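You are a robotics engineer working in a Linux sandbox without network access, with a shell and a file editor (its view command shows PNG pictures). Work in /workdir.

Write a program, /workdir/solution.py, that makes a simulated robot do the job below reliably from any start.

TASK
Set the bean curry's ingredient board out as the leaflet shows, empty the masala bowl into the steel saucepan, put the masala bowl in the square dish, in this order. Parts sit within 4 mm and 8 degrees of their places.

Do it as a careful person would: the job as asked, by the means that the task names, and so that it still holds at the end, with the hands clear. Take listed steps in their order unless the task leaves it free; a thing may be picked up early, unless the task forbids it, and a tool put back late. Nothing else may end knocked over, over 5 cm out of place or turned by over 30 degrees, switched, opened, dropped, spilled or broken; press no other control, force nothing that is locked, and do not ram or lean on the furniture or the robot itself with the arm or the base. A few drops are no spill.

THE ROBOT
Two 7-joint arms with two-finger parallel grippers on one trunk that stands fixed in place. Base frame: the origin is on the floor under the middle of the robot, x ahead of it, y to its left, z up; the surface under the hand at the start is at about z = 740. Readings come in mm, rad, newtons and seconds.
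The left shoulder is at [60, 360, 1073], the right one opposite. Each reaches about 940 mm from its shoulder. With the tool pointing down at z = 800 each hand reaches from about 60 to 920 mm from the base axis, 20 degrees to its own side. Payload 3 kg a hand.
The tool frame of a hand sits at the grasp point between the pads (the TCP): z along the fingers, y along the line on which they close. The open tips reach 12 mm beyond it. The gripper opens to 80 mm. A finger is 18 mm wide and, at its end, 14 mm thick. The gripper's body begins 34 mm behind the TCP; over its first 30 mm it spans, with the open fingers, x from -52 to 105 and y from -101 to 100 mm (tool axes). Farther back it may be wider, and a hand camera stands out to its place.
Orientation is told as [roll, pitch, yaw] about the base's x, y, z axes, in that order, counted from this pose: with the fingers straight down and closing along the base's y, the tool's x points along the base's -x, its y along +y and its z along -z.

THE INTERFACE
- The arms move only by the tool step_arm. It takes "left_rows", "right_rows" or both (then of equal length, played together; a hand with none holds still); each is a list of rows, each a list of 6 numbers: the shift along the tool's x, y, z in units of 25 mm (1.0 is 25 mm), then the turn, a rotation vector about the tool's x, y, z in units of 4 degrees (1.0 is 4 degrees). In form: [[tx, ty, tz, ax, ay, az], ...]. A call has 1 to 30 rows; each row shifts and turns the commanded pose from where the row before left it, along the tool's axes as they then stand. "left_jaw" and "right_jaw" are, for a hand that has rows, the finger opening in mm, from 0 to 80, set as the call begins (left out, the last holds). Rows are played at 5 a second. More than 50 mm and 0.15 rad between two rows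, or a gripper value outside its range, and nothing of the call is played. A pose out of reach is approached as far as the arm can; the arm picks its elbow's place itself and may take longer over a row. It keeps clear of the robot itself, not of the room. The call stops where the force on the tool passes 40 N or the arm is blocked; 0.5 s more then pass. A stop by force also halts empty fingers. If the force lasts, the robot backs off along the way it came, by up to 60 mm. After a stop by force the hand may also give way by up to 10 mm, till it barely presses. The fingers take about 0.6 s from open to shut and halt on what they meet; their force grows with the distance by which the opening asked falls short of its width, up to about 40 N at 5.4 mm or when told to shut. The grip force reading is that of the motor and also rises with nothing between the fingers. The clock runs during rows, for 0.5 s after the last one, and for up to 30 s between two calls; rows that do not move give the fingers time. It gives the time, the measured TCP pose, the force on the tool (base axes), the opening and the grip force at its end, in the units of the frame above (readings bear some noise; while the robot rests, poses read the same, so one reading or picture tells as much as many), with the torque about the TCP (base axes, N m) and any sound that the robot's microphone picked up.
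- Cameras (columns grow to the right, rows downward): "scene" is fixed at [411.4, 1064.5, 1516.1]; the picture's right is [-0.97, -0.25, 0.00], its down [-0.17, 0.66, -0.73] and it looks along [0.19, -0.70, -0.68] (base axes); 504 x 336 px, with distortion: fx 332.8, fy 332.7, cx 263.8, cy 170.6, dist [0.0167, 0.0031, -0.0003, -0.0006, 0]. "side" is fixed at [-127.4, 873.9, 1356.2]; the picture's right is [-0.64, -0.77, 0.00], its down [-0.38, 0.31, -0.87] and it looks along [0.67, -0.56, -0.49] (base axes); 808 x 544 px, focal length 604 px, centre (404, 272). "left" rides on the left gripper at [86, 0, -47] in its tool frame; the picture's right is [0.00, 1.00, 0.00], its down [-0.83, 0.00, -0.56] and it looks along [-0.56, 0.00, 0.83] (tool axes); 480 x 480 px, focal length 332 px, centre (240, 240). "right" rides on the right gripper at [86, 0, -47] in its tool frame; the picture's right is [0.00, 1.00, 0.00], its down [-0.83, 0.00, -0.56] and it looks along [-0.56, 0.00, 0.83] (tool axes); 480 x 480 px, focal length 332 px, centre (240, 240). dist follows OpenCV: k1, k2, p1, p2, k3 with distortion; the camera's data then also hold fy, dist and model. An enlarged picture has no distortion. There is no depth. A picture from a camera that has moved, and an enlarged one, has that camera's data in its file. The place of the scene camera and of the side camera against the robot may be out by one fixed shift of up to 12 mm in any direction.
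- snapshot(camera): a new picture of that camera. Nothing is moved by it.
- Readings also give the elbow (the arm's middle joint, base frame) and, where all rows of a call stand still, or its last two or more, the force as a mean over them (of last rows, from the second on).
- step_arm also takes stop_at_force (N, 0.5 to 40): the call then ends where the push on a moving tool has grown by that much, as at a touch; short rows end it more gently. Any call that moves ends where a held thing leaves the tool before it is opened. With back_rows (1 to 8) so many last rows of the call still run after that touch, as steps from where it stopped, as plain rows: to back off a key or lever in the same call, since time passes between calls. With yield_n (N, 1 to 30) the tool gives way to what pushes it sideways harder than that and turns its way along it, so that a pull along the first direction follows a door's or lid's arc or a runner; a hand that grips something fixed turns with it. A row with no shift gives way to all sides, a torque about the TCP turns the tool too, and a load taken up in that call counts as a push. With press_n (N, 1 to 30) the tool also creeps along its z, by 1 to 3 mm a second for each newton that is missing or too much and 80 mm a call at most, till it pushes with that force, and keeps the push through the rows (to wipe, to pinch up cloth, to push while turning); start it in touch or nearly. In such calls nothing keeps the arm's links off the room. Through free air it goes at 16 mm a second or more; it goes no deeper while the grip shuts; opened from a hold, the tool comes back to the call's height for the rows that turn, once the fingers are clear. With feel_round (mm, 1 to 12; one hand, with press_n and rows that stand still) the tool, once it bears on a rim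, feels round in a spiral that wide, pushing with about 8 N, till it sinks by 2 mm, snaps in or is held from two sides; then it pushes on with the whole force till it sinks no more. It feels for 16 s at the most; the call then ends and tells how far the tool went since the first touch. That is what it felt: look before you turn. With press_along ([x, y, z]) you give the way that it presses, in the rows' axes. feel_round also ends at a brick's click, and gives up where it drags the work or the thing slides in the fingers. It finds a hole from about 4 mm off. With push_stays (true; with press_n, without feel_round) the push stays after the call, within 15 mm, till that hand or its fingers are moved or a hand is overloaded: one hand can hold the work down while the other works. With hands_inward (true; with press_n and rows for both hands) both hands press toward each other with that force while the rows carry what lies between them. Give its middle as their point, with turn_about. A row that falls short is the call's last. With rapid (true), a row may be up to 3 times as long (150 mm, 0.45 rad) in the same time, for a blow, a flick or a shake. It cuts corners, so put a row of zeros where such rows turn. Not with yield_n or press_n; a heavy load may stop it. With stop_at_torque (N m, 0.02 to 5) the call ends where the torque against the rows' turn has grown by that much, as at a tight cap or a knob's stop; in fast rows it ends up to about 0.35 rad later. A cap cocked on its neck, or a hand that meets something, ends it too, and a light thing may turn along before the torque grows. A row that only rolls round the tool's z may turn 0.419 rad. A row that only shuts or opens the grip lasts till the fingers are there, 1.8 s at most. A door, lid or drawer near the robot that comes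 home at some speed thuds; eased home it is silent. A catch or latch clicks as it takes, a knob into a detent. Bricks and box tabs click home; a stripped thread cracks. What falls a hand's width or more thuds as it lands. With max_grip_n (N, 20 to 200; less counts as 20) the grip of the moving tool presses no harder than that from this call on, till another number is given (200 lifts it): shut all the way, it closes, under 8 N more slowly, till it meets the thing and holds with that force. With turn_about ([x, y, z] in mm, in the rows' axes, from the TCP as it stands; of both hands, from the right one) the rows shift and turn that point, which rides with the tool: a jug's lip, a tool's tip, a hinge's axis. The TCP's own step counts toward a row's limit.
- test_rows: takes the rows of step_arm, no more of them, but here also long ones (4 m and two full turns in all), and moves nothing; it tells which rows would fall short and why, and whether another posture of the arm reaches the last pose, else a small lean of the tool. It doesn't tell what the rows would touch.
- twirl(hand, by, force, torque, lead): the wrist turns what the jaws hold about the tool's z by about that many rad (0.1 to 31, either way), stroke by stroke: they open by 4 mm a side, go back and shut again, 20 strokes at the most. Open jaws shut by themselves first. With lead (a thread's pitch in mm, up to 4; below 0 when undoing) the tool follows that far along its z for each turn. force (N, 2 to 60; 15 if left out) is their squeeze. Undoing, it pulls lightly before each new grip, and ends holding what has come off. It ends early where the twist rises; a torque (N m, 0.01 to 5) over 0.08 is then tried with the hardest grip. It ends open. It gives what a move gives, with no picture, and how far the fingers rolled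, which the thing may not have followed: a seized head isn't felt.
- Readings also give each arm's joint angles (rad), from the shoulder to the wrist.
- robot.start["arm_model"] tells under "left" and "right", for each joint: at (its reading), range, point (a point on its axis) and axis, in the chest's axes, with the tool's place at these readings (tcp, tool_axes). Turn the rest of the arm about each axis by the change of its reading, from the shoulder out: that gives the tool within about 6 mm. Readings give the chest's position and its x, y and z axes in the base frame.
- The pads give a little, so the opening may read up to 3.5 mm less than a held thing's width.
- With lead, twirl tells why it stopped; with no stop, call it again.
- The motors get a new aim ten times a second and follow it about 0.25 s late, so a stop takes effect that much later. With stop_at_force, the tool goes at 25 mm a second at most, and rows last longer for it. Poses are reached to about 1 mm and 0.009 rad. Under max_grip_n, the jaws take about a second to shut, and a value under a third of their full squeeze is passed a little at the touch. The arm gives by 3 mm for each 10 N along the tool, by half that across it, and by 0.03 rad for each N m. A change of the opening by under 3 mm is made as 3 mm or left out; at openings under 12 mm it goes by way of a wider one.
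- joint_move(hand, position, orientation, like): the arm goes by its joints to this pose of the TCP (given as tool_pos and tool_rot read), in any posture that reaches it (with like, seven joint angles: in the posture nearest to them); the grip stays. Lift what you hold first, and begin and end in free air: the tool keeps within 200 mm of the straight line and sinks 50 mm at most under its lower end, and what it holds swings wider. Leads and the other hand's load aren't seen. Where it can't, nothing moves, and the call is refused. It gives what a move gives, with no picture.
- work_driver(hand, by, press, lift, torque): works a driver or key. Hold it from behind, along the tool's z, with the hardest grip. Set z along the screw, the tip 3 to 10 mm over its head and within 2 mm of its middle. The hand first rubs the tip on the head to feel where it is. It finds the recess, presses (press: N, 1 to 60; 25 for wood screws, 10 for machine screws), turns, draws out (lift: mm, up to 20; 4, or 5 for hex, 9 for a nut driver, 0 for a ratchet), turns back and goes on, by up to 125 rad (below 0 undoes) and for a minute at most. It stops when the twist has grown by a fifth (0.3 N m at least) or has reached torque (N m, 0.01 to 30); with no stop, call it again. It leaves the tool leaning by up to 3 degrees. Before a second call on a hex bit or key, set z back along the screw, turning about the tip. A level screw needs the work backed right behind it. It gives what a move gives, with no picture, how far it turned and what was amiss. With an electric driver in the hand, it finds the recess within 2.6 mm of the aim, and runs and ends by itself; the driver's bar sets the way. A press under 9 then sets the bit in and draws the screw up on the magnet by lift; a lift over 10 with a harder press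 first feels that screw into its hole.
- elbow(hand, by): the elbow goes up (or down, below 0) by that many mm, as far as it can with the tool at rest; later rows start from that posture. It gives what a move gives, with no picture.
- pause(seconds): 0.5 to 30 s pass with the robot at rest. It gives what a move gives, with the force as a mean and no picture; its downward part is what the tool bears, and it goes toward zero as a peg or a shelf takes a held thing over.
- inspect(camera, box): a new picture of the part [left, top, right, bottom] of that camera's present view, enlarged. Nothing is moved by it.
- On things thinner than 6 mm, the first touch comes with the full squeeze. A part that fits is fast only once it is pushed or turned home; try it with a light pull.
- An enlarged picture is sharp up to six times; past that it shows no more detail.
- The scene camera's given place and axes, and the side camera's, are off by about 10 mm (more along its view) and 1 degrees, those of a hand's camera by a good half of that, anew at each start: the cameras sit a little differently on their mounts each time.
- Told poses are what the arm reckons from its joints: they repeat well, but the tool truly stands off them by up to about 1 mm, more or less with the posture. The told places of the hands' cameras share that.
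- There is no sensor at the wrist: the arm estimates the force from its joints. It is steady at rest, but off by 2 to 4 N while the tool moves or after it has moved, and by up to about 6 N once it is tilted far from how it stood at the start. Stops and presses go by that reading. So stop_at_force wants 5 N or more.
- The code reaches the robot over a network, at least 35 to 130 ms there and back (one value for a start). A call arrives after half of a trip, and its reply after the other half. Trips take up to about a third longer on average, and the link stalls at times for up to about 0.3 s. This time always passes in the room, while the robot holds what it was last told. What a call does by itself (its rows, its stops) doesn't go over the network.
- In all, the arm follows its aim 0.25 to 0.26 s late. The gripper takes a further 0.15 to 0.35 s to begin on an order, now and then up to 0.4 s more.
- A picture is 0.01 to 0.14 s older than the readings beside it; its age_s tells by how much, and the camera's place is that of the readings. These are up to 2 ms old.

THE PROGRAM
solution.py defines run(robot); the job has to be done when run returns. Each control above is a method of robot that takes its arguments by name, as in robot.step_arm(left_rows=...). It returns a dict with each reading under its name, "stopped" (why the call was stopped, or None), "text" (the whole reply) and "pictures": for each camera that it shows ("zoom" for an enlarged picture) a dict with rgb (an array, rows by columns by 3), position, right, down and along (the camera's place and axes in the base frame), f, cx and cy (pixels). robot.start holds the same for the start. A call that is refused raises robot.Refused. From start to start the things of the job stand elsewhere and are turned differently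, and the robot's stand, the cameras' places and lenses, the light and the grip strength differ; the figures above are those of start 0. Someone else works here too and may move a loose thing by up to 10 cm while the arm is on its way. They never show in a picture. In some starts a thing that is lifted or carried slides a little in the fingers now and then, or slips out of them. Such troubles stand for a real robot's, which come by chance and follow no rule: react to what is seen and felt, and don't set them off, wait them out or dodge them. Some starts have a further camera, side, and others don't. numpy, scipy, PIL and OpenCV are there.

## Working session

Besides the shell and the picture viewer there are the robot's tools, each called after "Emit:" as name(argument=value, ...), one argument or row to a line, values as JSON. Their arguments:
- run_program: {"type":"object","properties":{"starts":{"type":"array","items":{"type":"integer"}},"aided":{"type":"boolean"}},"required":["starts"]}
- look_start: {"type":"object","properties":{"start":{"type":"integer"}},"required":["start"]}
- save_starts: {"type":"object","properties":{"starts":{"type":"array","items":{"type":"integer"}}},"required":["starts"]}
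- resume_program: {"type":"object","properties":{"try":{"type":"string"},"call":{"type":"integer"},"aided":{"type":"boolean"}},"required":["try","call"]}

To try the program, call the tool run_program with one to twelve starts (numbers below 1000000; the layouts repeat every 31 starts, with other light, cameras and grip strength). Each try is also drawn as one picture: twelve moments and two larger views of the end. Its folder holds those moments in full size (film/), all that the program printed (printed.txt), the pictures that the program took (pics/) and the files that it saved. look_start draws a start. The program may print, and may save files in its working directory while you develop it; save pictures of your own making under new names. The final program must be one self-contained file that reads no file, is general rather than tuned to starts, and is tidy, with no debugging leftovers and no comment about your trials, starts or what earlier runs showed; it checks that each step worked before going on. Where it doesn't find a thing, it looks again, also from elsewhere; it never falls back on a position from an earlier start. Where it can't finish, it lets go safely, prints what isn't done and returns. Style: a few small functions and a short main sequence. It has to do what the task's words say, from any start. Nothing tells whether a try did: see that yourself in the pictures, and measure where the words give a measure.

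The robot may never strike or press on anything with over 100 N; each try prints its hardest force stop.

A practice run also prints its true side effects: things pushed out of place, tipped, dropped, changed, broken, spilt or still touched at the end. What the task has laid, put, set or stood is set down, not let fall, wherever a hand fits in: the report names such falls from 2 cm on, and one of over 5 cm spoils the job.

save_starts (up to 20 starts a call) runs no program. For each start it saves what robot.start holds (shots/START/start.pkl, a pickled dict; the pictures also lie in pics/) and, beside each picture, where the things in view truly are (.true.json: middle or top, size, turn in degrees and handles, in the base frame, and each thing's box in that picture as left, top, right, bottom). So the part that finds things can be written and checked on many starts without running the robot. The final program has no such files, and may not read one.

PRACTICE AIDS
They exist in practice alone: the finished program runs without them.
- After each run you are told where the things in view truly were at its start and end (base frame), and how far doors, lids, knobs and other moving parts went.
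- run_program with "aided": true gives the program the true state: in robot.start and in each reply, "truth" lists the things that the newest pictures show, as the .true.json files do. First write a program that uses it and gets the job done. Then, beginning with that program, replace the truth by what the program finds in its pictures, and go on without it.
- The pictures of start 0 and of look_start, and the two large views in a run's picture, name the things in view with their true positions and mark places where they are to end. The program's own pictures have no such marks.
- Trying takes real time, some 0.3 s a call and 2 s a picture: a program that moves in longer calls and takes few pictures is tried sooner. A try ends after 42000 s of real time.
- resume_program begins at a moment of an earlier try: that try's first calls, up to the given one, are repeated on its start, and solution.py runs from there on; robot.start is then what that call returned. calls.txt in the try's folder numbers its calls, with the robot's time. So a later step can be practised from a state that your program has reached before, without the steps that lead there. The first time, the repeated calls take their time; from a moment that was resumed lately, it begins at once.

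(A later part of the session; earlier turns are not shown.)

```bash
cd /workdir && cat p4_plan.py p5_arm.py
```

```text
# ---------------------------------------------------------------- planning

SHOULDER = {'left': np.array([60.0, 360, 1073]), 'right': np.array([60.0, -360, 1073])}
OTHER = {'left': 'right', 'right': 'left'}
WRIST_MIDDLE = {'left': -45, 'right': 45}            # middle of the wrist's turn, against the arm's heading
LEANS = (0, -10, 10, -20, 20, -28, 28, -36, 36, -45, 45)
LYING_LEANS = (-45, -60, 60, -75, 75, -90, 90, -110, 110)
POURING_LEAN = -35                                   # the hand leans back, so it need not turn far to pour
POURING_ROLL = 125
FINGER_POINTS = 36
BLOCKED = 1000                                       # the cost of what can't be done


def hand_points(opening):
    """Points on the hand's hull in the frame of its pose (z up the hand), the fingers first."""
    fingers = [(x, side * (opening / 2 + y), z) for side in (-1, 1) for x in (-9, 0, 9)
               for y, z in ((0, -12), (14, -12), (0, 6), (14, 6), (20, 15), (26, 24))]
    palm = [(x, y, z) for y in np.linspace(-102, 102, 17)
            for x, z in ((0, 34), (-19, 34), (19, 34), (-25, 62), (25, 62), (-30, 100), (30, 100))]
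    mounts = [(x, y, z) for y in (-14, 0, 14)
              for x, z in ((52, 45), (35, 45), (52, 83), (-94, 50), (-108, 72), (-72, 62), (-50, 80))]
    return np.vstack([fingers, palm, mounts, ring(48, 110, 12), ring(55, 160, 12), ring(70, 210, 12)])


def gap(points, world):
    """Distance of points (..., 3) from the nearest thing; room above a thing counts extra."""
    least = np.full(points.shape[:-1], 1e3)
    for name, pose in world.items():
        x, y, z = np.moveaxis((points - pose[:3]) @ axes(pose), -1, 0)
        if name == 'board':
            parts = [(abs(x) - 180, abs(y) - 122, 3 * (z - BOARD_TOP))]
        elif name == 'leaflet':
            parts = [(abs(x) - 215, z - 268, .57 * z - .82 * y - 4)]
        else:
            parts = [(np.hypot(x - at, y) - radius, 2 * (z - top), -z) for at, radius, top in SOLID[name]]
        for a, b, c in parts:
            least = np.minimum(least, np.maximum(np.maximum(a, b), c))
    return least


def unwound(hand, poses):
    """The poses, with the yaw counted as the wrist can take it."""
    poses = np.array(poses, float)
    out = poses[..., :2] - SHOULDER[hand][:2]
    middle = np.degrees(np.arctan2(out[..., 1], out[..., 0])) + WRIST_MIDDLE[hand]
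    poses[..., 3] = middle + wrapped(poses[..., 3] - middle)
    return poses


def posture(hand, poses):
    """Distance from shoulder to wrist, the wrist's roll against the arm's heading, and its bend."""
    x, y, z = np.moveaxis(axes(poses), -1, 0)
    arm = poses[:, :3] + 207 * z - SHOULDER[hand]
    out = arm - z * (arm * z).sum(1, keepdims=True)
    out /= np.linalg.norm(out, axis=1, keepdims=True)
    span = np.linalg.norm(arm - 88 * out, axis=1)
    roll = np.degrees(np.arctan2(-(out * y).sum(1), (out * x).sum(1))) * np.sign(WRIST_MIDDLE[hand])
    bend = np.arccos(-(arm * z).sum(1) / span) - np.arccos(np.minimum((span ** 2 + 47600) / (786 * span), 1))
    return span, 45 + wrapped(roll - 45), np.degrees(bend) - 12


def strain(hand, poses):
    """A cost for awkward poses, for those out of reach, and for those where the other arm waits."""
    span, roll, bend = posture(hand, poses)
    cost = sum(np.maximum(excess, 0) for excess in
               ((span - 640) / 8, (320 - span) / 10, (abs(roll - 45) - 110) / 8, (10 - bend) / 2))
    across = placed([[0, 0, 150]], poses)[:, 0, 1] * -np.sign(SHOULDER[hand][1])
    return cost + BLOCKED * ((span > 712) | (span < 255) | (abs(roll - 45) > 150) | (across > 240))


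def within_reach(hand, poses):
    """The poses, drawn toward the shoulder or away from it as far as the arm needs."""
    poses = np.array(poses, float)
    for _ in range(3):
        span, out = posture(hand, poses)[0], poses[:, :2] - SHOULDER[hand][:2]
        poses[:, :2] += out * ((np.clip(span, 260, 705) - span) / np.linalg.norm(out, axis=1))[:, None]
    return poses


def line(start, end, step=30, turn=7):
    """Poses from start (left out) to end, at most a step and a turn apart."""
    change = np.asarray(end) - start
    count = int(np.ceil(max(1, np.linalg.norm(change[:3]) / step, np.linalg.norm(change[3:]) / turn)))
    return np.linspace(start, end, count + 1)[1:]


def chain(corners, step=30, turn=7):
    return np.vstack([line(a, b, step, turn) for a, b in zip(corners, corners[1:])])


def routes(hand, start, end, hull, world):
    """Ways up, across and down that clear everything: the plain one, then higher ones or with the tool upright."""
    low, high = sorted((start[2], end[2]))
    for least, upright in ((high, False), (high + 100, False), (low, True), (high + 100, True)):
        for z in np.arange(min(least, 1200), 1250, 10):
            over = [raised(pose, max(z - pose[2], 0)) for pose in (start, end)]
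            over[1:1] = [pose * [1, 1, 1, 1, 0] for pose in over] * upright
            across = within_reach(hand, np.vstack([over[0], chain(over, 20, 6)]))
            points = placed(hull, across)
            if gap(points, world).min() > 24 and points[..., 2].min() > TABLE + 20:
                break
        yield chain(np.vstack([start, across, end]))


def look_pose(hand, target, world, distance, yaw, lean, yaw_weight):
    """A free pose with the camera on the target, near this yaw and lean; and its cost."""
    poses = grid([0], [0], [0], range(0, 360, 15), (34, 25, 15, 5, -5, -15))
    poses[:, :3] = target - placed([CAMERA + distance * CAMERA_AXES[:, 2]], poses)[:, 0]
    poses = unwound(hand, poses)
    cost = strain(hand, poses) + abs(poses[:, 4] - lean) / 6 + abs(poses[:, 3] - yaw) * yaw_weight
    cost += BLOCKED * (gap(placed(hand_points(80), poses), world).min(1) < 20)
    return poses[cost.argmin()], cost.min()


def holding(pose, holds):
    """The hand's poses for a thing at this pose; a hold is the hand's pose in the upright thing's frame.

    A lying thing that is taken at a slant is turned into line by the closing jaws.
    """
    holds = np.asarray(holds, float)
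    lean = holds[..., 4:] + pose[4] * np.sign(np.cos(np.radians(holds[..., 3:4])))
    return np.concatenate([pose[:3] + holds[..., :3] @ axes(pose).T, pose[3] + holds[..., 3:4], lean], -1)


def hold_of(pose, hand_pose):
    """The hold after the jaws have shut, which draws the thing to the middle between them."""
    turn, offset, closing = hand_pose[3] - pose[3], hand_pose[:3] - pose[:3], axes(hand_pose)[:, 1]
    lean = hand_pose[4] - pose[4] * np.sign(np.cos(np.radians(turn)))
    return np.r_[(offset - closing * (offset @ closing)) @ axes(pose), turn, lean]


def approach_opening(name, pose):
    return min(80, GRIP[name][1] + (34 if pose[4] else 16))


def all_holds(name, leans):
    """Ways to hold a thing, as an array (leans, ways, 5); the fingers clear its foot, the palm its rim."""
    spots = (range(-90, 51, 10), (0, 180)) if name == 'spoon' else ([0], range(0, 360, 10))
    holds = np.array([grid(spots[0], [0], [GRIP[name][0]], spots[1], [lean]) for lean in leans])
    lean = np.radians(abs(holds[..., 4]))
    holds[..., 2] = np.maximum(holds[..., 2] + np.minimum(10 * lean, 8) * (name == 'jug'),
                               12 * np.cos(lean) + 9 * np.sin(lean) + 2.5)
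    return holds


def passed_on(holds):
    """The holds with which the other hand takes the spoon over."""
    return holds + np.where(holds[..., :1] < -20, 65, -65) * [1, 0, 0, 0, 0]


def grasp_level(name, pose, world):
    """The pose that the hand aims for: the fingers fit neither into the spoon's slot nor far under a fallen thing."""
    if name == 'spoon' and over_board(pose, world['board']):
        return raised(pose, TABLE + BOARD_TOP - pose[2])
    return raised(pose, 3 * bool(pose[4]))


def hold_costs(name, pose, holds, world, opening):
    """For each hand, the cost of each hold on the thing at this pose, with the jaws that far open."""
    poses = holding(grasp_level(name, pose, world), holds).reshape(-1, 5)
    points = placed(hand_points(opening), poses)
    room = np.minimum(gap(points, without(world, name)).min(1), 2 * (points[:, FINGER_POINTS:, 2].min(1) - TABLE - 3))
    own = gap(placed(hand_points(approach_opening(name, pose)), poses), {name: pose}).min(1)
    cost = np.maximum(16 - room, 0) ** 2 / 8 + abs(poses[:, 4]) / 8 + RNG.random(len(poses))
    cost += BLOCKED * ((room < 4) | (own < 4) | (abs(poses[:, 4]) > 62))
    if name == 'spoon':
        blind = (holds[..., 3].ravel() > 90) & over_board(pose, world['board'])   # its bowl before the camera
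        cost += abs(holds[..., 0].ravel() - 20) / 15 + BLOCKED * blind
    if pose[4]:
        slant = abs(np.sin(np.radians(holds[..., 3].ravel())))
        cost += 20 * slant + BLOCKED * (slant > .7)
    return {hand: (cost + np.maximum(strain(hand, poses), strain(hand, raised(poses, 130)))).reshape(holds.shape[:2])
            for hand in SHOULDER}


def pick_costs(name, pose, holds, world):
    return hold_costs(name, pose, holds, world, approach_opening(name, pose))


def put_costs(name, pose, holds, world):
    return hold_costs(name, pose, holds, world, GRIP[name][1] + 9)


def ease(name, world):
    """The cost of the easiest hold on the thing where it stands."""
    return min(costs.min() for costs in pick_costs(name, world[name], all_holds(name, LEANS), world).values())


def plan_move(name, start, goal, world, bias, pouring=False, passing=False):
    """The cheapest (cost, hand, hold) from start to goal; a round thing may arrive at any turn."""
    holds, plans = all_holds(name, [POURING_LEAN] if pouring else LYING_LEANS if start[4] else LEANS), []
    hands = sorted(SHOULDER, key=lambda hand: np.linalg.norm(world['pan'][:3] - SHOULDER[hand]))[:2 - pouring]
    picks = pick_costs(name, start, holds, world)
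    puts = put_costs(name, goal, passed_on(holds) if passing else holds, world)
    for hand in hands:
        for ways, pick, put in zip(holds, picks[hand], puts[OTHER[hand] if passing else hand]):
            cost = pick + (put if name in POINTING else put.min()) + bias(hand, ways)
            if pouring:
                cost += abs(posture(hand, holding(start, ways))[1] - POURING_ROLL) / 20
            plans.append((cost.min(), hand, ways[cost.argmin()]))
    return min(plans, key=lambda plan: plan[0])


def best_spin(name, goal, hand, hold, yaw, world):
    """A turn to add to a round thing's goal, so that the hand has room and need not turn far from this yaw."""
    if name in POINTING or goal[4]:
        return np.zeros(5)
    turns = grid([0], [0], [0], range(0, 360, 10), [0])
    swing = abs(unwound(hand, holding(goal, hold + turns))[:, 3] - yaw)
    return turns[(put_costs(name, goal, hold + turns[None], world)[hand] + swing / 80).argmin()]


def free_spots(name, views, world, lean):
    """Poses, upright or lying, on bare table with room all round, the nearest first."""
    turns = world['board'][3] + np.arange(0, 360, 90) if name in POINTING or lean else [world[name][3]]
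    poses = grid(range(360, 880, 40), range(-500, 700, 40), [TABLE], turns, [0])
    room, foot = (placed(body(name, margin), [0, 0, 0, 0, lean]) for margin in (22, 12))
    poses = poses[gap(placed(room, poses), without(world, name)).min(1) > 10]
    green = [likeness([(point[None], GREEN, 'top')], views, poses) for point in foot * [1, 1, 0]]
    poses = poses[np.min(green, 0) > .3] + [0, 0, 0, 0, lean]
    return resting(name, poses[np.argsort(np.linalg.norm((poses - world[name])[:, :2], axis=1))], world)


def plan_detour(name, goal, views, world, later, bias, pouring, passing):
    """A free spot from which the thing can later go on to its goal, and the plan that takes it there.

    A fallen thing that can't be stood up from where it lies is first laid down where it can.
    """
    for lean in sorted({0, world[name][4]}):
        options = []
        for spot in free_spots(name, views, world, lean):
            first = plan_move(name, world[name], spot, world, bias, passing=passing)
            if first[0] < BLOCKED:
                onward = np.r_[spot[:2], TABLE, 0, 0] if lean else goal
                total = first[0] + plan_move(name, spot, onward, later, bias, pouring)[0]
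                options += [(total, spot, first)] * bool(total < BLOCKED)
            if len(options) == 12:
                break
        if options:
            return min(options, key=lambda option: option[0])[1:]
    raise Trouble(f'there is no way to bring the {name} to the goal')


def meeting(hand, hold):
    """The hand's pose where the spoon, standing on end, is passed from hand to hand."""
    side, along = np.sign(SHOULDER[hand][1]), hold[0] * np.cos(np.radians(hold[3]))
    return np.array([520, side * (hold[2] - 7), 1060 + along, -90 * side, hold[4] - 90])


def shaking(pose):
    """Quick strokes to and fro, then from side to side, which frees what clings at the rim."""
    return np.array([shifted(pose, *np.multiply(stroke, way)) for stroke in ((12, 0, 8), (0, 15, 0))
                     for way in [1, -1] * 5 + [0]])


def plan_pour(hand, hull, world):
    """Sweeps over the pan that tip the bowl from too little to pour to well past level, the best first."""
    options, out = [], world['pan'][:2] - SHOULDER[hand][:2]
    for roll, height in grid(range(95, 160, 10), range(165, 200, 10)):
        yaw = np.degrees(np.arctan2(out[1], out[0])) + roll * np.sign(WRIST_MIDDLE[hand])
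        start = shifted(np.r_[world['pan'][:3], yaw, 0], -15, 0, height) + [0, 0, 0, 0, POURING_LEAN + 45]
        sweep = np.vstack([start, line(start, start + [0, 0, 30, 0, 95], turn=3)])
        room = gap(placed(hull, np.vstack([sweep, shaking(sweep[-1])])), world).min()
        span = posture(hand, sweep)[0].max()
        cost = abs(roll - POURING_ROLL) / 10 + height / 10 + max(22 - room, 0) / 3 + max(span - 680, 0) / 5
        options += [(cost, sweep)] * bool(room > 12)
    return [sweep for _, sweep in sorted(options, key=lambda option: option[0])]

# ---------------------------------------------------------------- moving

PARK = {'left': np.array([400.0, 500, 1150, 0, 0]), 'right': np.array([400.0, -480, 1150, 0, 0])}
PLAIN_POSTURE = [0, -.6, 0, 2.4, 0, 1.4, 0]
TOOL = np.array([-1, 1, -1])                         # the tool's axes against those of the hand's pose


class Arm:
    """One arm, moved by poses, with its camera."""

    def __init__(self, robot, hand):
        self.robot, self.hand, self.reply = robot, hand, robot.start
        self.flaws, self.green, self.yaw, self.stuck = FLAWLESS, None, None, False

    def read(self, key):
        return self.reply[f'{self.hand}_{key}']

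    def joints(self):
        """A point on each joint's axis and the axes' directions, as an array (2, 7, 3)."""
        model = self.robot.start['arm_model'][self.hand]
        places, ways = np.add(model['point'], self.robot.start['chest position']), np.array(model['axis'], float)
        for i, angle in enumerate(np.subtract(self.read('joint angles'), model['at'])):
            turn = Rotation.from_rotvec(angle * ways[i])
            places[i:], ways[i:] = places[i] + turn.apply(places[i:] - places[i]), turn.apply(ways[i:])
        return np.array([places, ways])

    def tool(self):
        """The hand's true place and axes."""
        shift, twist = deflection(self.joints(), self.flaws, self.read('tool_pos'))
        return self.read('tool_pos') + shift, (twist * Rotation.from_euler('xyz', self.read('tool_rot'))).as_matrix()

    def pose(self):
        place, turn = self.tool()
        yaw = np.degrees(np.arctan2(-turn[0, 1], turn[1, 1]))
        pose = unwound(self.hand, [*place, yaw, np.degrees(np.arctan2(-turn[2, 0], turn[2, 2]))])
        if self.yaw is not None:
            pose[3] = self.yaw + wrapped(yaw - self.yaw)
        return pose

    def play(self, rows, jaw=None, **options):
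        if jaw is not None:
            options[f'{self.hand}_jaw'] = float(np.clip(jaw, 0, 80))
        self.reply = self.robot.step_arm(**{f'{self.hand}_rows': np.asarray(rows).tolist()}, **options)
        return self.reply['stopped']

    def rows(self, poses):
        place, turn = self.tool()
        places, turns = np.vstack([place, poses[:, :3]]), np.concatenate([turn[None], axes(poses)]) * TOOL
        steps = Rotation.from_matrix(np.swapaxes(turns[:-1], 1, 2) @ turns[1:]).as_rotvec(degrees=True)
        return np.c_[np.einsum('nij,ni->nj', turns[:-1], np.diff(places, axis=0)) / 25, steps / 4]

    def reaches(self, poses):
        rows = self.rows(poses[np.unique(np.linspace(0, len(poses) - 1, 30).round().astype(int))])
        return 'every row is in reach' in self.robot.test_rows(**{f'{self.hand}_rows': rows.tolist()})['text']

    def follow(self, poses, jaw=None, **options):
        """Go through the poses; gives the reason if that was stopped."""
        rows = self.rows(poses)
        for i in range(0, len(rows), 30):
            stopped = self.play(rows[i:i + 30], jaw, **options)
            left = np.linalg.norm((poses - self.pose())[i:i + 30, :3], axis=1)
            self.yaw = poses[i + left.argmin() if stopped else i + len(left) - 1, 3]
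            if stopped or left[-1] > 8:
                self.stuck |= not stopped
                return stopped or 'out of reach'

    def move(self, poses, jaw=None, **options):
        stopped = self.follow(poses, jaw, **options)
        if stopped:
            raise Trouble(f'the {self.hand} arm did not get there ({stopped})')

    def rise(self, by):
        pose = self.pose()
        self.follow(line(pose, raised(pose, by), 18))

    def wound_up(self):
        """Whether the arm has got stuck, or the joints that swing its upper part have turned far."""
        return self.stuck or abs(np.array(self.read('joint angles'))[[0, 2]]).max() > 1.6

    def unwind(self):
        self.stuck, self.yaw = False, None
        self.reply = self.robot.joint_move(hand=self.hand, position=PARK[self.hand][:3].tolist(),
                                           orientation=[0, 0, 0], like=PLAIN_POSTURE)

    def set_jaw(self, opening):
        if self.play(np.zeros((4, 6)), opening):
            self.play(np.zeros((4, 6)), opening)

    def press_down(self, **options):
        self.play(np.zeros((8, 6)), press_n=6, press_along=(-self.tool()[1][2] * TOOL).tolist(), **options)

    def rest(self, seconds=.5):
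        self.reply = self.robot.pause(seconds=seconds)

    def look(self):
        self.rest()
        picture = self.robot.snapshot(camera=self.hand)['pictures'][self.hand]
        view = View(picture, self.read('opening'), self.joints(), self.flaws, self.green)
        self.green = view.green
        return view

    def zoom(self, view, point, radius):
        """An enlarged picture of what lies round this point of the present view."""
        middle, half = view.project(point), view.focal * radius / np.linalg.norm(point - view.position)
        box = np.clip(np.r_[middle - half, middle + half], 0, len(view.free))
        picture = self.robot.inspect(camera=self.hand, box=box.tolist())['pictures']['zoom']
        return View(picture, self.read('opening'), self.joints(), self.flaws, self.green)
```

```bash
cd /workdir && cat p6_task.py; cat p9_dev.py
```

```text
# ---------------------------------------------------------------- the job

SURVEY = {'left': [(420, 170, 1150, 0, 0), (680, 200, 1130, 0, 12), (680, 520, 1130, 0, 12), (420, 560, 1150, 0, 0)],
          'right': [(420, -80, 1150, 0, 0), (680, -110, 1130, 0, 12), (680, -400, 1130, 0, 12),
                    (420, -400, 1150, 0, 0)]}
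FAR_LOOKS = ((35, 340, 34), (-125, 340, 15))         # turn of the wrist, distance and lean
NEAR_LOOKS = ((-125, 215, 5), (-45, 215, 5), (35, 215, 5), (120, 215, 5))
TRIES = 6
PLAY = 2.6                                           # a thing that is farther off may rest on its pocket's rim
DRIFT = {'spoon': 5, 'dish': 8, 'pan': 16}           # more than this between two looks means that it was moved
AWKWARD = 42                                         # a move that costs more is made by way of a free spot


class Cook:
    """What is known of the table, and the steps of the job."""

    def __init__(self, robot):
        self.arms = {hand: Arm(robot, hand) for hand in SHOULDER}
        self.arm = self.arms['right']
        self.world, self.views = {}, {}
        self.seated, self.face_down, self.emptied = [], None, False
        self.load = self.hold = self.origin = None
        self.plan, self.failed = (None, None), []

    # Getting about

    def park(self):
        """Take the empty hand aside, and its arm back to a plain posture."""
        try:
            self.travel(PARK[self.arm.hand], 80)
        except Trouble:
            self.arm.rise(200)
        if self.arm.wound_up():
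            self.arm.unwind()

    def use(self, hand):
        """Go on with this hand; the other one waits aside."""
        if self.arm.hand != hand or self.arm.wound_up():
            self.park()
            self.arm = self.arms[hand]

    def bias(self, hand, holds):
        """A cost for changing hands, and for holds like those that have failed in this step."""
        again = [abs(wrapped(holds[:, 3] - hold[3])) < 35 for other, hold in self.failed if other == hand]
        return 3 * (hand != self.arm.hand) + 6 * sum(again)

    def load_points(self, hand_pose):
        """The hull of what is carried, with the hand at this pose."""
        lean = np.r_[0, 0, 0, self.hold[3:]]
        return placed((body(self.load) - self.hold[:3]) @ axes(lean), hand_pose)

    def hull(self):
        hand = hand_points(self.arm.read('opening') if self.load else 80)
        return np.vstack([hand, self.load_points(np.zeros(5))]) if self.load else hand

    def travel(self, pose, jaw=None):
        arm, world = self.arm, without(self.world, self.load)
        ways = routes(arm.hand, arm.pose(), unwound(arm.hand, pose), self.hull(), world)
        way = next(filter(arm.reaches, ways), None)
        if way is None:
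            arm.stuck = True
            raise Trouble(f'there is no way for the {arm.hand} arm')
        arm.move(way, jaw)
        if self.load:
            self.check_grip()

    # Looking

    def survey(self, missed=None):
        """Look over the whole table with both hands and find everything that is not yet set out."""
        for hand in ('left', 'right'):
            self.use(hand)
            self.views[hand] = []
            for pose in SURVEY[hand]:
                self.travel(pose, 80)
                self.views[hand].append(self.arm.look())
        if 'board' not in self.world:
            self.calibrate()
        self.find_leaflet()
        known = self.seated + ['bowl'] * self.emptied
        self.world.update(find_all(self.all_views(), self.world, known, missed))
        for view in self.all_views():                          # what is set out will leave bare table behind
            view.tint *= view.without({name: self.world[name] for name in PLACES}, 12).free

    def all_views(self):
        return [view.correct(self.arms[hand].flaws) for hand in self.views for view in self.views[hand]]

    def find_leaflet(self):
        self.world['leaflet'] = find_large('leaflet', self.all_views(), ANYWHERE['leaflet'])

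    def calibrate(self):
        """Measure the board, and by it each arm's flaws."""
        self.find_leaflet()                                    # to keep clear of it
        board = find_large('board', self.all_views(), ANYWHERE['board'])
        for hand in ('right', 'left'):
            self.use(hand)
            out, views = board[:2] - SHOULDER[hand][:2], list(self.views[hand])
            target = np.r_[board[:2] - out * max(0, 1 - 620 / np.linalg.norm(out)), TABLE + BOARD_TOP]
            middle = np.degrees(np.arctan2(out[1], out[0])) + WRIST_MIDDLE[hand]
            for turn, distance, lean in FAR_LOOKS + NEAR_LOOKS:
                yaw = middle + turn * np.sign(WRIST_MIDDLE[hand])
                self.travel(look_pose(hand, target, self.world, distance, yaw, lean, 1 / 8)[0])
                views.append(self.arm.look())
            far = views[:-len(NEAR_LOOKS)]
            fits = [fit_board(far, board + [0, 0, 0, flip, 0], WIDE_WINDOWS, WITH_MOUNT) for flip in (0, 180)]
            board, flaws, _ = max(fits, key=lambda fit: fit[2])
            board, flaws, support = fit_board(views, board, WINDOWS, WITH_MOUNT, flaws)
            if support < .97:
                board, flaws, support = fit_board(views, board, WINDOWS, WITH_JOINTS, flaws)
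            self.arm.flaws = flaws
            if support < .6:
                raise Trouble('the board was not made out')
        self.world['board'] = board

    def measure_board(self, views):
        """Follow the board, which slides easily; gives whether its edges were found."""
        views = [view.without(without(self.world, self.load)) for view in views]
        free = SIDEWAYS if self.load == 'spoon' else FLAT      # the slot is then seen end-on
        for windows in (WINDOWS, WIDE_WINDOWS):
            board, _, support = fit_board(views, self.world['board'], windows, free)
            if support > .55:
                self.move_board(board)
                return True

    def move_board(self, board):
        self.world['board'] = board
        self.world.update({name: place_of(name, board) for name in self.seated})

    def find_board_again(self):
        """Look at the whole board from high up, after it was not where it had been."""
        old, views = self.world['board'], []
        for turn in (-50, 50):
            yaw = self.arm.pose()[3] + turn
            self.travel(look_pose(self.arm.hand, old[:3], self.world, 420, yaw, 15, 1 / 8)[0], 80)
            views.append(self.look())
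        steps = range(-105, 106, 15)
        guess = find_large('board', views, old + grid(steps, steps, [0], range(-30, 31, 10), [0]))
        for board in (guess, old):
            self.move_board(board)
            if self.measure_board(views):
                return

    def look(self):
        """A picture from the working hand, less what it holds."""
        view = self.arm.look()
        if self.load:
            view.hide(self.load_points(self.arm.pose()).reshape(-1, 16, 3))
        return view

    def sight(self, name, view):
        return (sight_glass if name == 'bowl' and self.emptied else sight)(name, view, self.world)

    def look_at(self, name, lean, turn):
        """One close look from above; gives the thing's pose, or None."""
        target = shifted(self.world[name], z=90 if name == 'pan' else 30)[:3]
        looks = {hand: look_pose(hand, target, self.world, 240, arm.pose()[3] + turn, lean,
                                 1 / 10 if turn else 1 / 60)
                 for hand, arm in self.arms.items()}
        hand = min(looks, key=lambda hand: looks[hand][1] + 3 * (hand != self.arm.hand))
        if looks[hand][1] > BLOCKED:
            return None
        self.use(hand)
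        self.travel(looks[hand][0], 80)
        view = self.arm.look()
        pose = self.sight(name, view)
        if pose is not None and name == 'jug' and not pose[4]:
            pose, margin = jug_turn(self.arm.zoom(view, shifted(pose, z=60)[:3], 65), pose)
            pose = pose if margin > .25 else None
        if pose is not None and name == 'spoon' and not over_board(pose, self.world['board']):
            rim = rim_light(self.arm.zoom(view, shifted(pose, 91, z=10)[:3], 45), pose)
            self.face_down = name if rim < .03 else None
        self.follow_neighbours(name, view)
        if pose is not None:
            self.world[name] = pose
            if over_board(pose, self.world['board']):
                self.measure_board([view])
            if np.linalg.norm(shifted(pose, z=30)[:2] - target[:2]) < 30:
                return pose

    def follow_neighbours(self, name, view):
        """Note where other things in full view have gone, if they are no longer at their places."""
        for other in self.world.keys() & SOLID.keys() - {name, *self.seated}:
            if view.shows(view.project(placed(body(other), self.world[other]))).all():
                if find(other, [view], self.world, near(self.world[other], 20))[1] < .2:
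                    pose = self.sight(other, view)
                    self.world[other] = self.world[other] if pose is None else pose

    def locate(self, name):
        """The thing's exact pose: look where it was, then from other sides, then over the whole table."""
        for _ in range(2):
            for lean, turn in ((34, 0), (25, 90), (15, -180)):
                pose = self.look_at(name, lean, turn)
                if pose is not None:
                    return pose
            self.survey(name)
        raise Trouble(f'could not find the {name}')

    def confirm(self, name):
        """Measure the thing once more from where the hand is; it must not have been moved."""
        old, view = self.world[name], self.look()
        new = best_fit(name, view, self.world, [old], .05)[0] if old[4] else self.sight(name, view)
        if new is None or new[4] != old[4] or np.linalg.norm((new - old)[:2]) > DRIFT.get(name, 12 if old[4] else 7):
            raise Trouble(f'no longer see the {name} at the same place')
        trust = 1
        if name == 'spoon':                                    # it is now seen end-on
            trust = 0 if over_board(old, self.world['board']) else .5
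        self.world[name] = old + np.clip(trust * (new - old), -2.5, 2.5) * [1, 1, 0, 0, 0]

    # Handling

    def check_grip(self):
        if self.arm.read('grip_force') < 8 or abs(self.arm.read('opening') - GRIP[self.load][1]) > 5.5:
            raise Trouble(f'the hand does not hold the {self.load}')

    def pick(self, name, hand, hold):
        def grasp():
            return unwound(hand, holding(grasp_level(name, self.world[name], self.world), hold))

        self.plan = hand, hold
        self.use(hand)
        self.travel(raised(grasp(), 70), approach_opening(name, self.world[name]))
        if name != self.face_down:
            self.confirm(name)
        self.arm.move(line(self.arm.pose(), raised(grasp(), 55)))
        self.arm.move(line(self.arm.pose(), grasp()), stop_at_force=6)
        self.arm.set_jaw(GRIP[name][1] - 8)
        self.load, self.origin = name, self.world[name]
        self.hold = hold_of(self.origin, self.arm.pose())
        self.check_grip()
        self.arm.rise(45)
        self.check_grip()

    def spin(self, goal):
        return best_spin(self.load, goal, self.arm.hand, self.hold, self.arm.pose()[3], self.world)

    def hand_over(self, pose, height=0):
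        return unwound(self.arm.hand, raised(holding(grasp_level(self.load, pose, self.world), self.hold), height))

    def lower(self, pose):
        """Lower the load to this pose by touch; gives how much too high it stays."""
        target = self.hand_over(pose)
        self.arm.move(line(self.arm.pose(), raised(target, 14), 10))
        self.arm.follow(line(self.arm.pose(), raised(target, 0 if self.load == 'spoon' else -5), 3), stop_at_force=5)
        self.check_grip()
        return self.arm.pose()[2] - target[2]

    def release(self, pose):
        self.arm.set_jaw(self.arm.read('opening') + 10)
        self.world[self.load], self.load = pose, None
        self.arm.rise(70)

    def set_down(self, pose):
        self.travel(self.hand_over(pose, 25))
        self.lower(pose)
        self.release(pose)

    def seat(self):
        """Put the load into its pocket, easing it in if it lands on the rim."""
        def place():
            return place_of(self.load, self.world['board']) + spin

        views, spin = [], self.spin(place_of(self.load, self.world['board']))
        aside = -40 * (self.load == 'spoon')         # the spoon would hide its slot
        for height in (80, 22):
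            self.travel(self.hand_over(shifted(place(), y=aside), height))
            views.append(self.look())
            if not self.measure_board(views):
                raise BoardMoved('the board is no longer where it was')
        seat_level = self.hand_over(place())[2]
        if self.lower(place()) > 3.5 and self.load != 'spoon':
            self.arm.press_down()
            if self.arm.pose()[2] > seat_level + 3.5:
                self.arm.press_down(feel_round=4)
            if self.arm.pose()[2] > seat_level + 3.5:
                raise Trouble(f'could not get the {self.load} into the pocket')
        self.release(place())

    def let_go(self):
        """Put back what is held, or else open the hand, and get clear."""
        if self.load and self.arm.read('grip_force') > 8:
            try:
                self.arm.rise(20)
                return self.set_down(self.origin)
            except Trouble:
                pose = self.arm.pose()
                self.arm.follow(line(pose, raised(pose, TABLE - pose[2]), 5), stop_at_force=5)
        if self.load:
            self.world[self.load][:2] = self.load_points(self.arm.pose()).mean(0)[:2]
            self.arm.set_jaw(GRIP[self.load][1] + 16)
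            self.load = None
        self.arm.rise(70)

    def pass_on(self):
        """Let the other hand take the spoon from the far side, which turns it over."""
        giver, taker, hold = self.arm, self.arms[OTHER[self.arm.hand]], passed_on(self.hold)
        self.travel(meeting(giver.hand, self.hold))
        self.arm, self.load = taker, None
        try:
            self.travel(shifted(meeting(taker.hand, hold), z=70), 40)
            taker.move(line(taker.pose(), meeting(taker.hand, hold)), stop_at_force=8)
            taker.set_jaw(GRIP['spoon'][1] - 8)
        finally:
            holder, self.arm = (taker, giver) if taker.read('grip_force') > 8 else (giver, taker)
            self.arm.set_jaw(40)
            self.arm.follow(line(self.arm.pose(), shifted(self.arm.pose(), z=70)))
            self.park()
            self.arm, self.load = holder, 'spoon'
        if holder is giver:
            raise Trouble('the other hand did not get hold of the spoon')
        self.hold = hold

    def shift(self, name, goal, later, pouring=False):
        """Stand the thing upright on a free spot from which it can go to the goal when the table is as told."""
        spot, (_, hand, hold) = plan_detour(name, goal, self.all_views(), self.world, later, self.bias,
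                                            pouring, name == self.face_down)
        self.pick(name, hand, hold)
        if name == self.face_down:
            self.pass_on()
        self.origin = spot + self.spin(spot)
        self.set_down(self.origin)
        self.locate(name)

    def fetch(self, name, goal, pouring=False):
        """Take the thing so that it can go to the goal, by way of a free spot if need be."""
        for limit in (AWKWARD, BLOCKED, BLOCKED, BLOCKED):
            pose = self.world[name]
            cost, hand, hold = plan_move(name, pose, goal, self.world, self.bias, pouring)
            level = not (self.face_down if name == 'spoon' else pose[4] or over_board(pose, self.world['board']))
            if cost < limit and level:
                return self.pick(name, hand, hold)
            self.shift(name, goal, self.world, pouring)
        raise Trouble(f'could not bring the {name} within reach')

    def pour(self):
        """Tip the bowl over the pan, empty it and turn it upright again."""
        arm = self.arm
        for sweep in plan_pour(arm.hand, self.hull(), without(self.world, 'bowl'))[:10]:
            entry = within_reach(arm.hand, np.linspace(sweep[0] - [0, 0, 0, 0, 45], sweep[0], 10))
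            self.travel(entry[0])
            if arm.reaches(np.vstack([entry, sweep])):
                break
        else:
            raise Trouble('there is no way to tip the bowl over the pan')
        arm.move(entry)
        try:
            self.confirm('pan')
            arm.move(sweep)
            self.shake_out(sweep[-1])
        finally:
            if arm.read('grip_force') > 8:
                arm.move(np.vstack([line(arm.pose(), sweep[0]), entry[::-1]]))

    def shake_out(self, pose):
        """Shake the tipped bowl until nothing is seen in it; in the end a crumb may stay."""
        for limit in (.001, .001, .015):
            self.arm.move(shaking(pose))
            self.check_grip()
            if masala_share(self.arm.look(), self.load_points(self.arm.pose())) < limit:
                self.emptied = True
                return
        raise Trouble('the masala sticks in the bowl')

    # The steps

    def is_set(self, name):
        off = self.world[name] - place_of(name, self.world['board'])
        limit = PLAY if len(self.failed) < TRIES / 2 else 3.2
        return np.linalg.norm(off[:2]) < limit and not off[4] and (name not in POINTING or abs(wrapped(off[3])) < 5)

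    def clear_the_way(self):
        """Bring nearer now whatever the things set out before it would put out of reach."""
        later = dict(self.world)
        for name in PLACES:
            goal = place_of(name, self.world['board'])
            if ease(name, later) > max(AWKWARD / 2, ease(name, self.world) + 5):
                self.locate(name)
                self.shift(name, goal, later)
            later[name] = goal

    def set_out(self, name):
        self.locate(name)
        if not self.is_set(name):
            self.fetch(name, place_of(name, self.world['board']))
            self.seat()
            self.locate(name)
        if not self.is_set(name):
            raise Trouble(f'did not get the {name} to the right place')
        self.seated.append(name)

    def bowl_place(self):
        return np.r_[self.world['dish'][:2], TABLE + DISH_FLOOR, 0, 0]

    def empty_bowl(self):
        for name in ('pan', 'dish', 'bowl'):
            self.locate(name)
        self.fetch('bowl', self.bowl_place(), pouring=True)
        self.pour()

    def bowl_in_dish(self):
        return np.linalg.norm((self.locate('bowl') - self.bowl_place())[:2]) < 8

    def put_bowl_in_dish(self):
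        if not self.load:
            if self.bowl_in_dish():
                return
            self.locate('dish')
            self.fetch('bowl', self.bowl_place())
        spin = self.spin(self.bowl_place())
        self.travel(self.hand_over(self.bowl_place() + spin, 75))
        self.confirm('dish')
        if abs(self.lower(self.bowl_place() + spin)) > 6:
            raise Trouble('the bowl did not come down on the dish')
        self.release(self.bowl_place() + spin)
        if not self.bowl_in_dish():
            raise Trouble('the bowl is not in the dish')

    def persist(self, step, *args):
        """Try a step until it works, letting go after each trouble; gives whether it did."""
        self.failed, last = [], None
        for _ in range(TRIES):
            try:
                if isinstance(last, BoardMoved):
                    self.find_board_again()
                step(*args)
                return True
            except (Trouble, self.arm.robot.Refused) as trouble:
                print(f'Trouble: {trouble}')
                self.failed.append(self.plan)
                self.let_go()
                last = trouble
        return False


def run(robot):
    cook = Cook(robot)
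    steps = [('look over the table', cook.survey), ('clear the way', cook.clear_the_way)]
    steps += [(f'set out the {name}', cook.set_out, name) for name in PLACES]
    steps += [('empty the masala bowl', cook.empty_bowl), ('put the bowl in the dish', cook.put_bowl_in_dish)]
    while steps and cook.persist(*steps[0][1:]):
        steps.pop(0)
    cook.persist(cook.park)
    print('Not done: ' + ', '.join(step[0] for step in steps) if steps else 'Done.')


# ---- dev hooks
import pickle, sys, time, traceback
np.set_printoptions(suppress=True, precision=1, linewidth=200)
LOG = []; NOTES = open('notes.txt', 'w'); COOK = []
def note(*a): print(COOK[0].arm.reply['time'] if COOK else '', *a, file=NOTES, flush=True)
def hook(cls, name, show):
    f = getattr(cls, name) if cls else globals()[name]
    def g(*a, **k):
        try: r = f(*a, **k)
        except Trouble as t: note(name, 'TROUBLE', t); raise
        s = show(a, k, r)
        if s is not None: note(name, *s)
        return r
    setattr(cls, name, g) if cls else globals().__setitem__(name, g)
_vi = View.__init__
def vi(self, picture, opening, joints, mount, green=None):
    _vi(self, picture, opening, joints, mount, green); c = COOK[0]
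    LOG.append(dict(tag=sys._getframe(2).f_code.co_name, pic={**picture, 'rgb': cv2.imencode('.jpg', picture['rgb'], [1, 97])[1]}, open=opening, fix=mount.copy(), green=green, t=c.arm.reply['time'],
                    hand=c.arm.hand, q=c.arm.read('joint angles'), pose=c.arm.pose(), world={k: v.copy() for k, v in c.world.items()}, load=c.load, hold=c.hold, seated=list(c.seated), truth=dict(TRUTH)))
View.__init__ = vi
NAMES={'oil cruet':'oil','pepper grinder':'pepper','salt cellar':'salt','tomato jug':'jug','chickpea pot':'chickpeas','butter bean pot':'butter beans','baked bean pot':'baked beans','chilli dish':'chilli','masala bowl':'bowl','curry spoon':'spoon','steel saucepan':'pan','saucer':'dish','ingredient board':'board'}
TRUTH = {}
def take_truth(r):
    T = r.get('truth') or []
    for a in (T.get('things', []) if isinstance(T, dict) else T):
        if a['name'] in NAMES:
            n = NAMES[a['name']]; p = np.r_[a.get('centre', a.get('top')), a['yaw'], 0]
            TRUTH[n] = np.r_[shifted(p, -{'jug': 11, 'pan': 65}.get(n, 0))[:4], a.get('tilt', 0)]
    return r
def err(n, p): return () if p is None or n not in TRUTH else ('ERR', np.r_[(p - TRUTH[n])[:2], wrapped(p[3] - TRUTH[n][3]) * (n in ('board', 'jug', 'spoon'))])
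hook(Cook, '__init__', lambda a, k, r: COOK.append(a[0]))
hook(None, 'sight', lambda a, k, r: (len(LOG) - 1, a[0], r, 'T', TRUTH.get(a[0]), 'd', None if r is None else (r - a[2][a[0]])[:2], *err(a[0], r)))
hook(None, 'sight_glass', lambda a, k, r: (len(LOG) - 1, r, None if r is None else ((r - a[2]['dish'])[:2], round(refine('bowl', a[1], r)[1], 2)), *err('bowl', r)))
hook(None, 'rim_light', lambda a, k, r: (len(LOG) - 1, round(float(r), 3), TRUTH.get('spoon')))
hook(None, 'jug_turn', lambda a, k, r: (r[0][3], round(r[1], 2)))
hook(None, 'fit_board', lambda a, k, r: (len(LOG) - 1, r[0][[0, 1, 3]], round(r[2], 2), *err('board', r[0]), *([str(r[1].round(2).tolist())] if a[3] == WITH_JOINTS else [])))
hook(Cook, 'pick', lambda a, k, r: (*a[1:], a[0].hold, a[0].arm.read('opening'), a[0].arm.read('grip_force')))
hook(Cook, 'lower', lambda a, k, r: (round(r, 1),))
hook(Arm, 'press_down', lambda a, k, r: (k, a[0].pose(), str(a[0].reply['stopped'])[30:70]))
hook(Cook, 'is_set', lambda a, k, r: (a[1], (a[0].world[a[1]] - place_of(a[1], a[0].world['board']))[:4]) if over_board(a[0].world[a[1]], a[0].world['board']) else None)
hook(None, 'masala_share', lambda a, k, r: (len(LOG) - 1, round(r, 4)))
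hook(None, 'plan_detour', lambda a, k, r: (a[0], r[0]))
hook(None, 'plan_pour', lambda a, k, r: (len(r), r[0][0]))
hook(Arm, 'reaches', lambda a, k, r: None if r else (a[0].hand, a[0].pose(), a[1][-1], np.degrees(a[0].read('joint angles')).round()))
hook(Arm, 'follow', lambda a, k, r: (a[1][-1], a[0].pose(), r, [l for l in a[0].reply['text'].split('\n') if 'short' in l or 'sound' in l]) if (r and 'stop_at_force' not in k) or 'sound' in a[0].reply['text'] or 'short' in a[0].reply['text'] else None)
hook(Arm, 'play', lambda a, k, r: ('FORCE', np.array(a[0].read('force')), k, r) if np.linalg.norm(a[0].read('force')) > 22 or (r and 'asked' not in r and 'left the tool' not in r and 'sank' not in r) else None)
hook(Arm, 'unwind', lambda a, k, r: (np.degrees(a[0].read('joint angles')),))
_run = run
def run(robot):
    class Spy:
        def __getattr__(s, k):
            f = getattr(robot, k)
            return (lambda *a, **kw: take_truth(f(*a, **kw))) if k in ('snapshot', 'step_arm', 'inspect') else f
    try: _run(Spy())
    finally: pickle.dump(LOG, open('log.pkl', 'wb'))
    if 'board' in TRUTH:
        B = TRUTH['board'] * [1, 1, 1, 1, 0]
        note('END', ' '.join(f"{n[:6]}{np.r_[((TRUTH[n] - place_of(n, B))[:3] @ axes(B))[:2], TRUTH[n][2], wrapped(TRUTH[n][3] - B[3]) * (n in POINTING), TRUTH[n][4]].round(1).tolist()}" for n in PLACES), 'bowl', (TRUTH['bowl'] - TRUTH['dish'])[:2], TRUTH['bowl'][2])
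```

```bash
cd /workdir && cat n.sh ev.sh ed.py; ls runs | tail -5; ./n.sh 168 "sight_glass|follow|reaches|TROUBLE|plan_pour|pick|unwind|masala" 40 260
```

```text
#!/bin/bash
# n.sh START FROM_REGEX COUNT
d=$(ls -d /workdir/runs/*_start$1 | tail -1); grep -m1 -A${3:-20} -E "$2" $d/notes.txt | sed -E 's/ +/ /g; s/\[ /[/g; s/ \]/]/g' | cut -c1-${4:-150}
#!/bin/bash
# ev.sh RUN : troubles and worst end errors of each start
for d in /workdir/runs/$1_*; do echo "== ${d##*start}"; grep -E "^[0-9.]+ (follow|reaches)|FORCE|feel_round" $d/notes.txt | sed -E 's/ +/ /g; s/\[ /[/g; s/ \]/]/g; s/hand out of reach, approached as far as the arm can//; s/; the commanded pose is now the measured one//' | cut -c1-${2:-210} | head -5
grep END $d/notes.txt | python3 -c "
import sys,re,numpy as np
for l in sys.stdin:
    v={n:eval(a) for n,a in re.findall(r'(\w+) ?(\[[^\]]*,[^\]]*\])',l)}; print('END',{n:a for n,a in v.items() if np.hypot(*a[:2])>2.2 or abs(a[3])>3 or a[4]>1.5}, l[l.index('bowl'):].strip())"; done
def sub(f,a,b):
    s=open(f).read(); assert s.count(a)==1,(f,a,s.count(a)); open(f,'w').write(s.replace(a,b))
def between(f,a,b,new):
    s=open(f).read(); assert s.count(a)==1,(f,a,s.count(a)); i=s.index(a); j=s.index(b,i+1) if b else len(s); open(f,'w').write(s[:i]+new+s[j:])
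029_start155
030_start165
030_start167
030_start168
030_start175
150.9 pick pepper left [0. 0. 86. 220. 0.] [0.3 0.2 85.5 -140.1 0.] 38.7 39.3
155.9 fit_board 22 [516. 111.6 -95.4] 0.98 ERR [0. 0.6 -0.4]
158.5 fit_board 23 [516. 111.4 -95.4] 0.95 ERR [-0. 0.4 -0.4]
161.4 lower 0.1
168.5 sight 24 pepper [603.2 149.8 751. 0. 0.] T [603. 149. 806. 157. 0.] d [-0.8 -0.6] ERR [0.2 0.8 -0.]
168.5 fit_board 24 [516.1 111.8 -95.4] 1.0 ERR [0.1 0.8 -0.4]
168.5 is_set pepper [-0.9 -0.9 0. 95.4]
173.6 sight 25 oil [616. 418.7 740. 0. 0.] T [616. 418. 797. 130. 0.] d [0.7 -1.2] ERR [-0. 0.7 -0.]
177.9 sight 26 oil [616.2 418.4 740. 0. 0.] T [616. 418. 797. 130. 0.] d [0.2 -0.2] ERR [0.2 0.4 -0.]
186.1 pick oil left [0. 0. 100. 210. 0.] [0.2 0.1 100.2 -149.9 -0.2] 20.5 39.5
190.3 fit_board 27 [516.1 111.7 -95.4] 0.9 ERR [0.1 0.7 -0.4]
192.9 fit_board 28 [516.2 111.5 -95.3] 0.89 ERR [0.2 0.5 -0.3]
195.8 lower 0.1
202.2 sight 29 oil [612.1 232.3 751. 0. 0.] T [612. 232. 808. 145. 0.] d [0.3 0.] ERR [0.1 0.3 -0.]
202.2 fit_board 29 [516.2 112. -95.4] 1.0 ERR [0.2 1. -0.4]
202.2 is_set oil [0.1 -0.2 0. 95.4]
207.2 sight 30 jug [741.6 2.4 740. 0. 0.] T [742. 2.3 778. -35. 0.] d [0.6 0.9] ERR [-0.4 0.1 35.]
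207.2 jug_turn 324.5 0.84
215.2 sight 32 jug [741.6 2.7 740. 324.5 0.] T [742. 2.3 778. -35. 0.] d [0. 0.2] ERR [-0.4 0.4 -0.5]
223.6 pick jug left [0. 0. 59.7 30. -10.] [0. 0. 59.9 -330. -10.] 55.2 35.7
227.9 fit_board 33 [516.3 111.4 -95.4] 1.0 ERR [0.3 0.4 -0.4]
230.5 fit_board 34 [516.4 111.3 -95.4] 0.99 ERR [0.4 0.3 -0.4]
233.4 lower 0.2
240.9 sight 35 jug [589.3 -14.6 758. 0. 0.] T [590. -15. 789. -95. 0.] d [0.6 0.5] ERR [-0.6 0.4 95.]
240.9 jug_turn 265.0 0.38
240.9 fit_board 36 [516.1 111.7 -95.4] 1.0 ERR [0.1 0.7 -0.4]
240.9 is_set jug [0.8 0.1 7. 360.4]
248.8 sight 37 salt [706.9 503.9 740. 0. 0.] T [707. 503. 776. -94. 0.] d [2.5 -0.2] ERR [-0.1 0.9 0.]
253.2 sight 38 salt [706.9 503.8 740. 0. 0.] T [707. 503. 776. -94. 0.] d [-0. -0.] ERR [-0.1 0.8 0.]
261.1 pick salt left [0. 0. 47. 230. 0.] [0.2 0.2 46.5 -129.9 0.] 34.8 30.5
268.6 fit_board 39 [516. 111.5 -95.4] 0.87 ERR [0. 0.5 -0.4]
271.3 fit_board 40 [516.1 111.3 -95.3] 0.88 ERR [0.1 0.3 -0.3]
274.3 lower 0.0
281.4 sight 41 salt [596.4 73.4 751. -5.3 0.] T [596. 73. 787. -99. 0.] d [-0.4 0.8] ERR [0.4 0.4 0.]
281.4 fit_board 41 [516.4 111.6 -95.4] 1.0 ERR [0.4 0.6 -0.4]
281.4 is_set salt [-0.7 0.6 0. 90.1]
287.3 sight 42 butter beans [414.7 414.2 740. 0. 0.] T [415. 414. 765. 68. 0.] d [1.7 0.] ERR [-0.3 0.2 -0.]
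293.0 sight 43 butter beans [414.4 413.9 740. 0. 0.] T [415. 414. 765. 68. 0.] d [-0.2 -0.3] ERR [-0.6 -0.1 -0.]
299.7 pick butter beans left [0. 0. 37. 220. -10.] [-0.3 -0.2 37.4 -139.8 -10.] 56.8 35.6
307.1 fit_board 44 [516.4 111.5 -95.4] 1.0 ERR [0.4 0.5 -0.4]
309.7 fit_board 45 [516.5 111.6 -95.4] 0.96 ERR [0.5 0.6 -0.4]
```

```bash
cd /workdir && ./n.sh 168 "plan_pour" 60 300
```

```text
681.3 plan_pour 10 [749.4 -263.1 925. 134. 10.]
690.9 sight 76 pan [744. -253. 740. 177.7 0.] T [738.8 -251.5 798. 176. 5.] d [5. -0.7] ERR [5.1 -1.5 0.]
704.9 masala_share 77 0.0177
711.0 masala_share 78 0.0
724.2 follow [442.7 -253.9 845.8 -59.7 -35.1] [456.7 -254.8 922.1 -50.7 -35.7] out of reach ['right hand out of reach, approached as far as the arm can: row 3 (row 3: joint 5, 6 at its end (1 is at the shoulder); short by 5.0 mm and 0.052 rad)']
725.0 follow [456.7 -254.8 942.1 -50.7 -35.7] [457.1 -255.6 925.5 -50.5 -35.7] out of reach ['right hand out of reach, approached as far as the arm can: row 1 (row 1: joint 5, 6 at its end (1 is at the shoulder); short by 7.0 mm and 0.017 rad)']
737.7 lower 0.2
751.5 unwind [-5.9 -37. -10.9 141.2 -6.8 75.1 -13.2]
759.1 sight_glass 79 [375.8 -146.2 740. 0. 0.] (array([-66.8, 107.8]), np.float64(1.16)) ERR [1.8 0.8 0.]
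762.8 sight 80 dish [442.5 -253.9 740. -13.2 0.] T [443. -254. 744. -103. 0.] d [-0.2 0.1] ERR [-0.5 0.1 0.]
762.8 sight_glass 80 [377.8 -150.2 740. 0. 0.] (array([-64.8, 103.8]), np.float64(0.68)) ERR [3.8 -3.2 0.]
770.7 sight_glass 81 [371.8 -146.2 740. 0. 0.] (array([-70.6, 107.8]), np.float64(0.68)) ERR [-2.2 0.8 0.]
770.7 pick TROUBLE no longer see the bowl at the same place
775.6 sight_glass 82 [375.8 -150.2 740. 0. 0.] (array([-66.6, 103.8]), np.float64(0.94)) ERR [1.8 -3.2 0.]
779.2 sight 83 dish [443. -255.2 740. -13.4 0.] T [443. -254. 744. -103. 0.] d [0.6 -1.3] ERR [0. -1.2 0.]
779.2 sight_glass 83 [331.8 -168.2 740. 0. 0.] (array([-110.6, 85.8]), np.float64(0.29)) ERR [-42.2 -21.2 0.]
796.3 sight_glass 84 [373.8 -150.2 740. 0. 0.] (array([-69.2, 105.]), np.float64(0.5)) ERR [-0.2 -3.2 0.]
796.3 pick TROUBLE no longer see the bowl at the same place
801.5 sight_glass 85 [375.8 -146.2 740. 0. 0.] (array([-67.2, 109.]), np.float64(0.86)) ERR [1.8 0.8 0.]
822.4 sight_glass 86 [373.8 -148.2 740. 0. 0.] (array([-69.2, 107.]), np.float64(0.71)) ERR [-0.2 -1.2 0.]
827.8 sight 87 dish [442.9 -253.5 740. -13.1 0.] T [443. -254. 744. -103. 0.] d [-0.2 1.7] ERR [-0.1 0.5 0.]
837.5 sight_glass 88 [371.8 -144.2 740. 0. 0.] (array([-71. , 109.3]), np.float64(0.55)) ERR [-2.2 2.8 0.]
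844.1 pick bowl left [0. 0. 27. 330. -10.] [-0.3 0.2 27.3 -29.7 -10.3] 57.6 33.6
847.8 sight 89 dish [442.7 -253.1 740. -13.1 0.] T [443. -254. 744. -103. 0.] d [-0.2 0.4] ERR [-0.3 0.9 0.]
852.2 lower -0.1
863.8 sight_glass 90 [444.7 -253.1 744. 350. 0.] (array([2., 0.]), np.float64(0.42)) ERR [0.7 0.9 0.]
874.5 END pepper[1.6, -0.6, 806.0, -0.0, 0.0] oil[0.1, 1.1, 808.0, -0.0, 0.0] jug[0.1, 0.7, 789.0, 0.0, 0.0] salt[-0.1, -1.0, 787.0, -0.0, 0.0] butter[-0.9, 1.2, 776.0, -0.0, 0.0] chickp[-1.2, 0.6, 776.0, 0.0, 0.0] chilli[-1.1, -0.9, 766.0, -0.0, 0.0] baked [-0.5, -0.3, 776.0, 0.0, 0.0] spoon[-2.0, 
```

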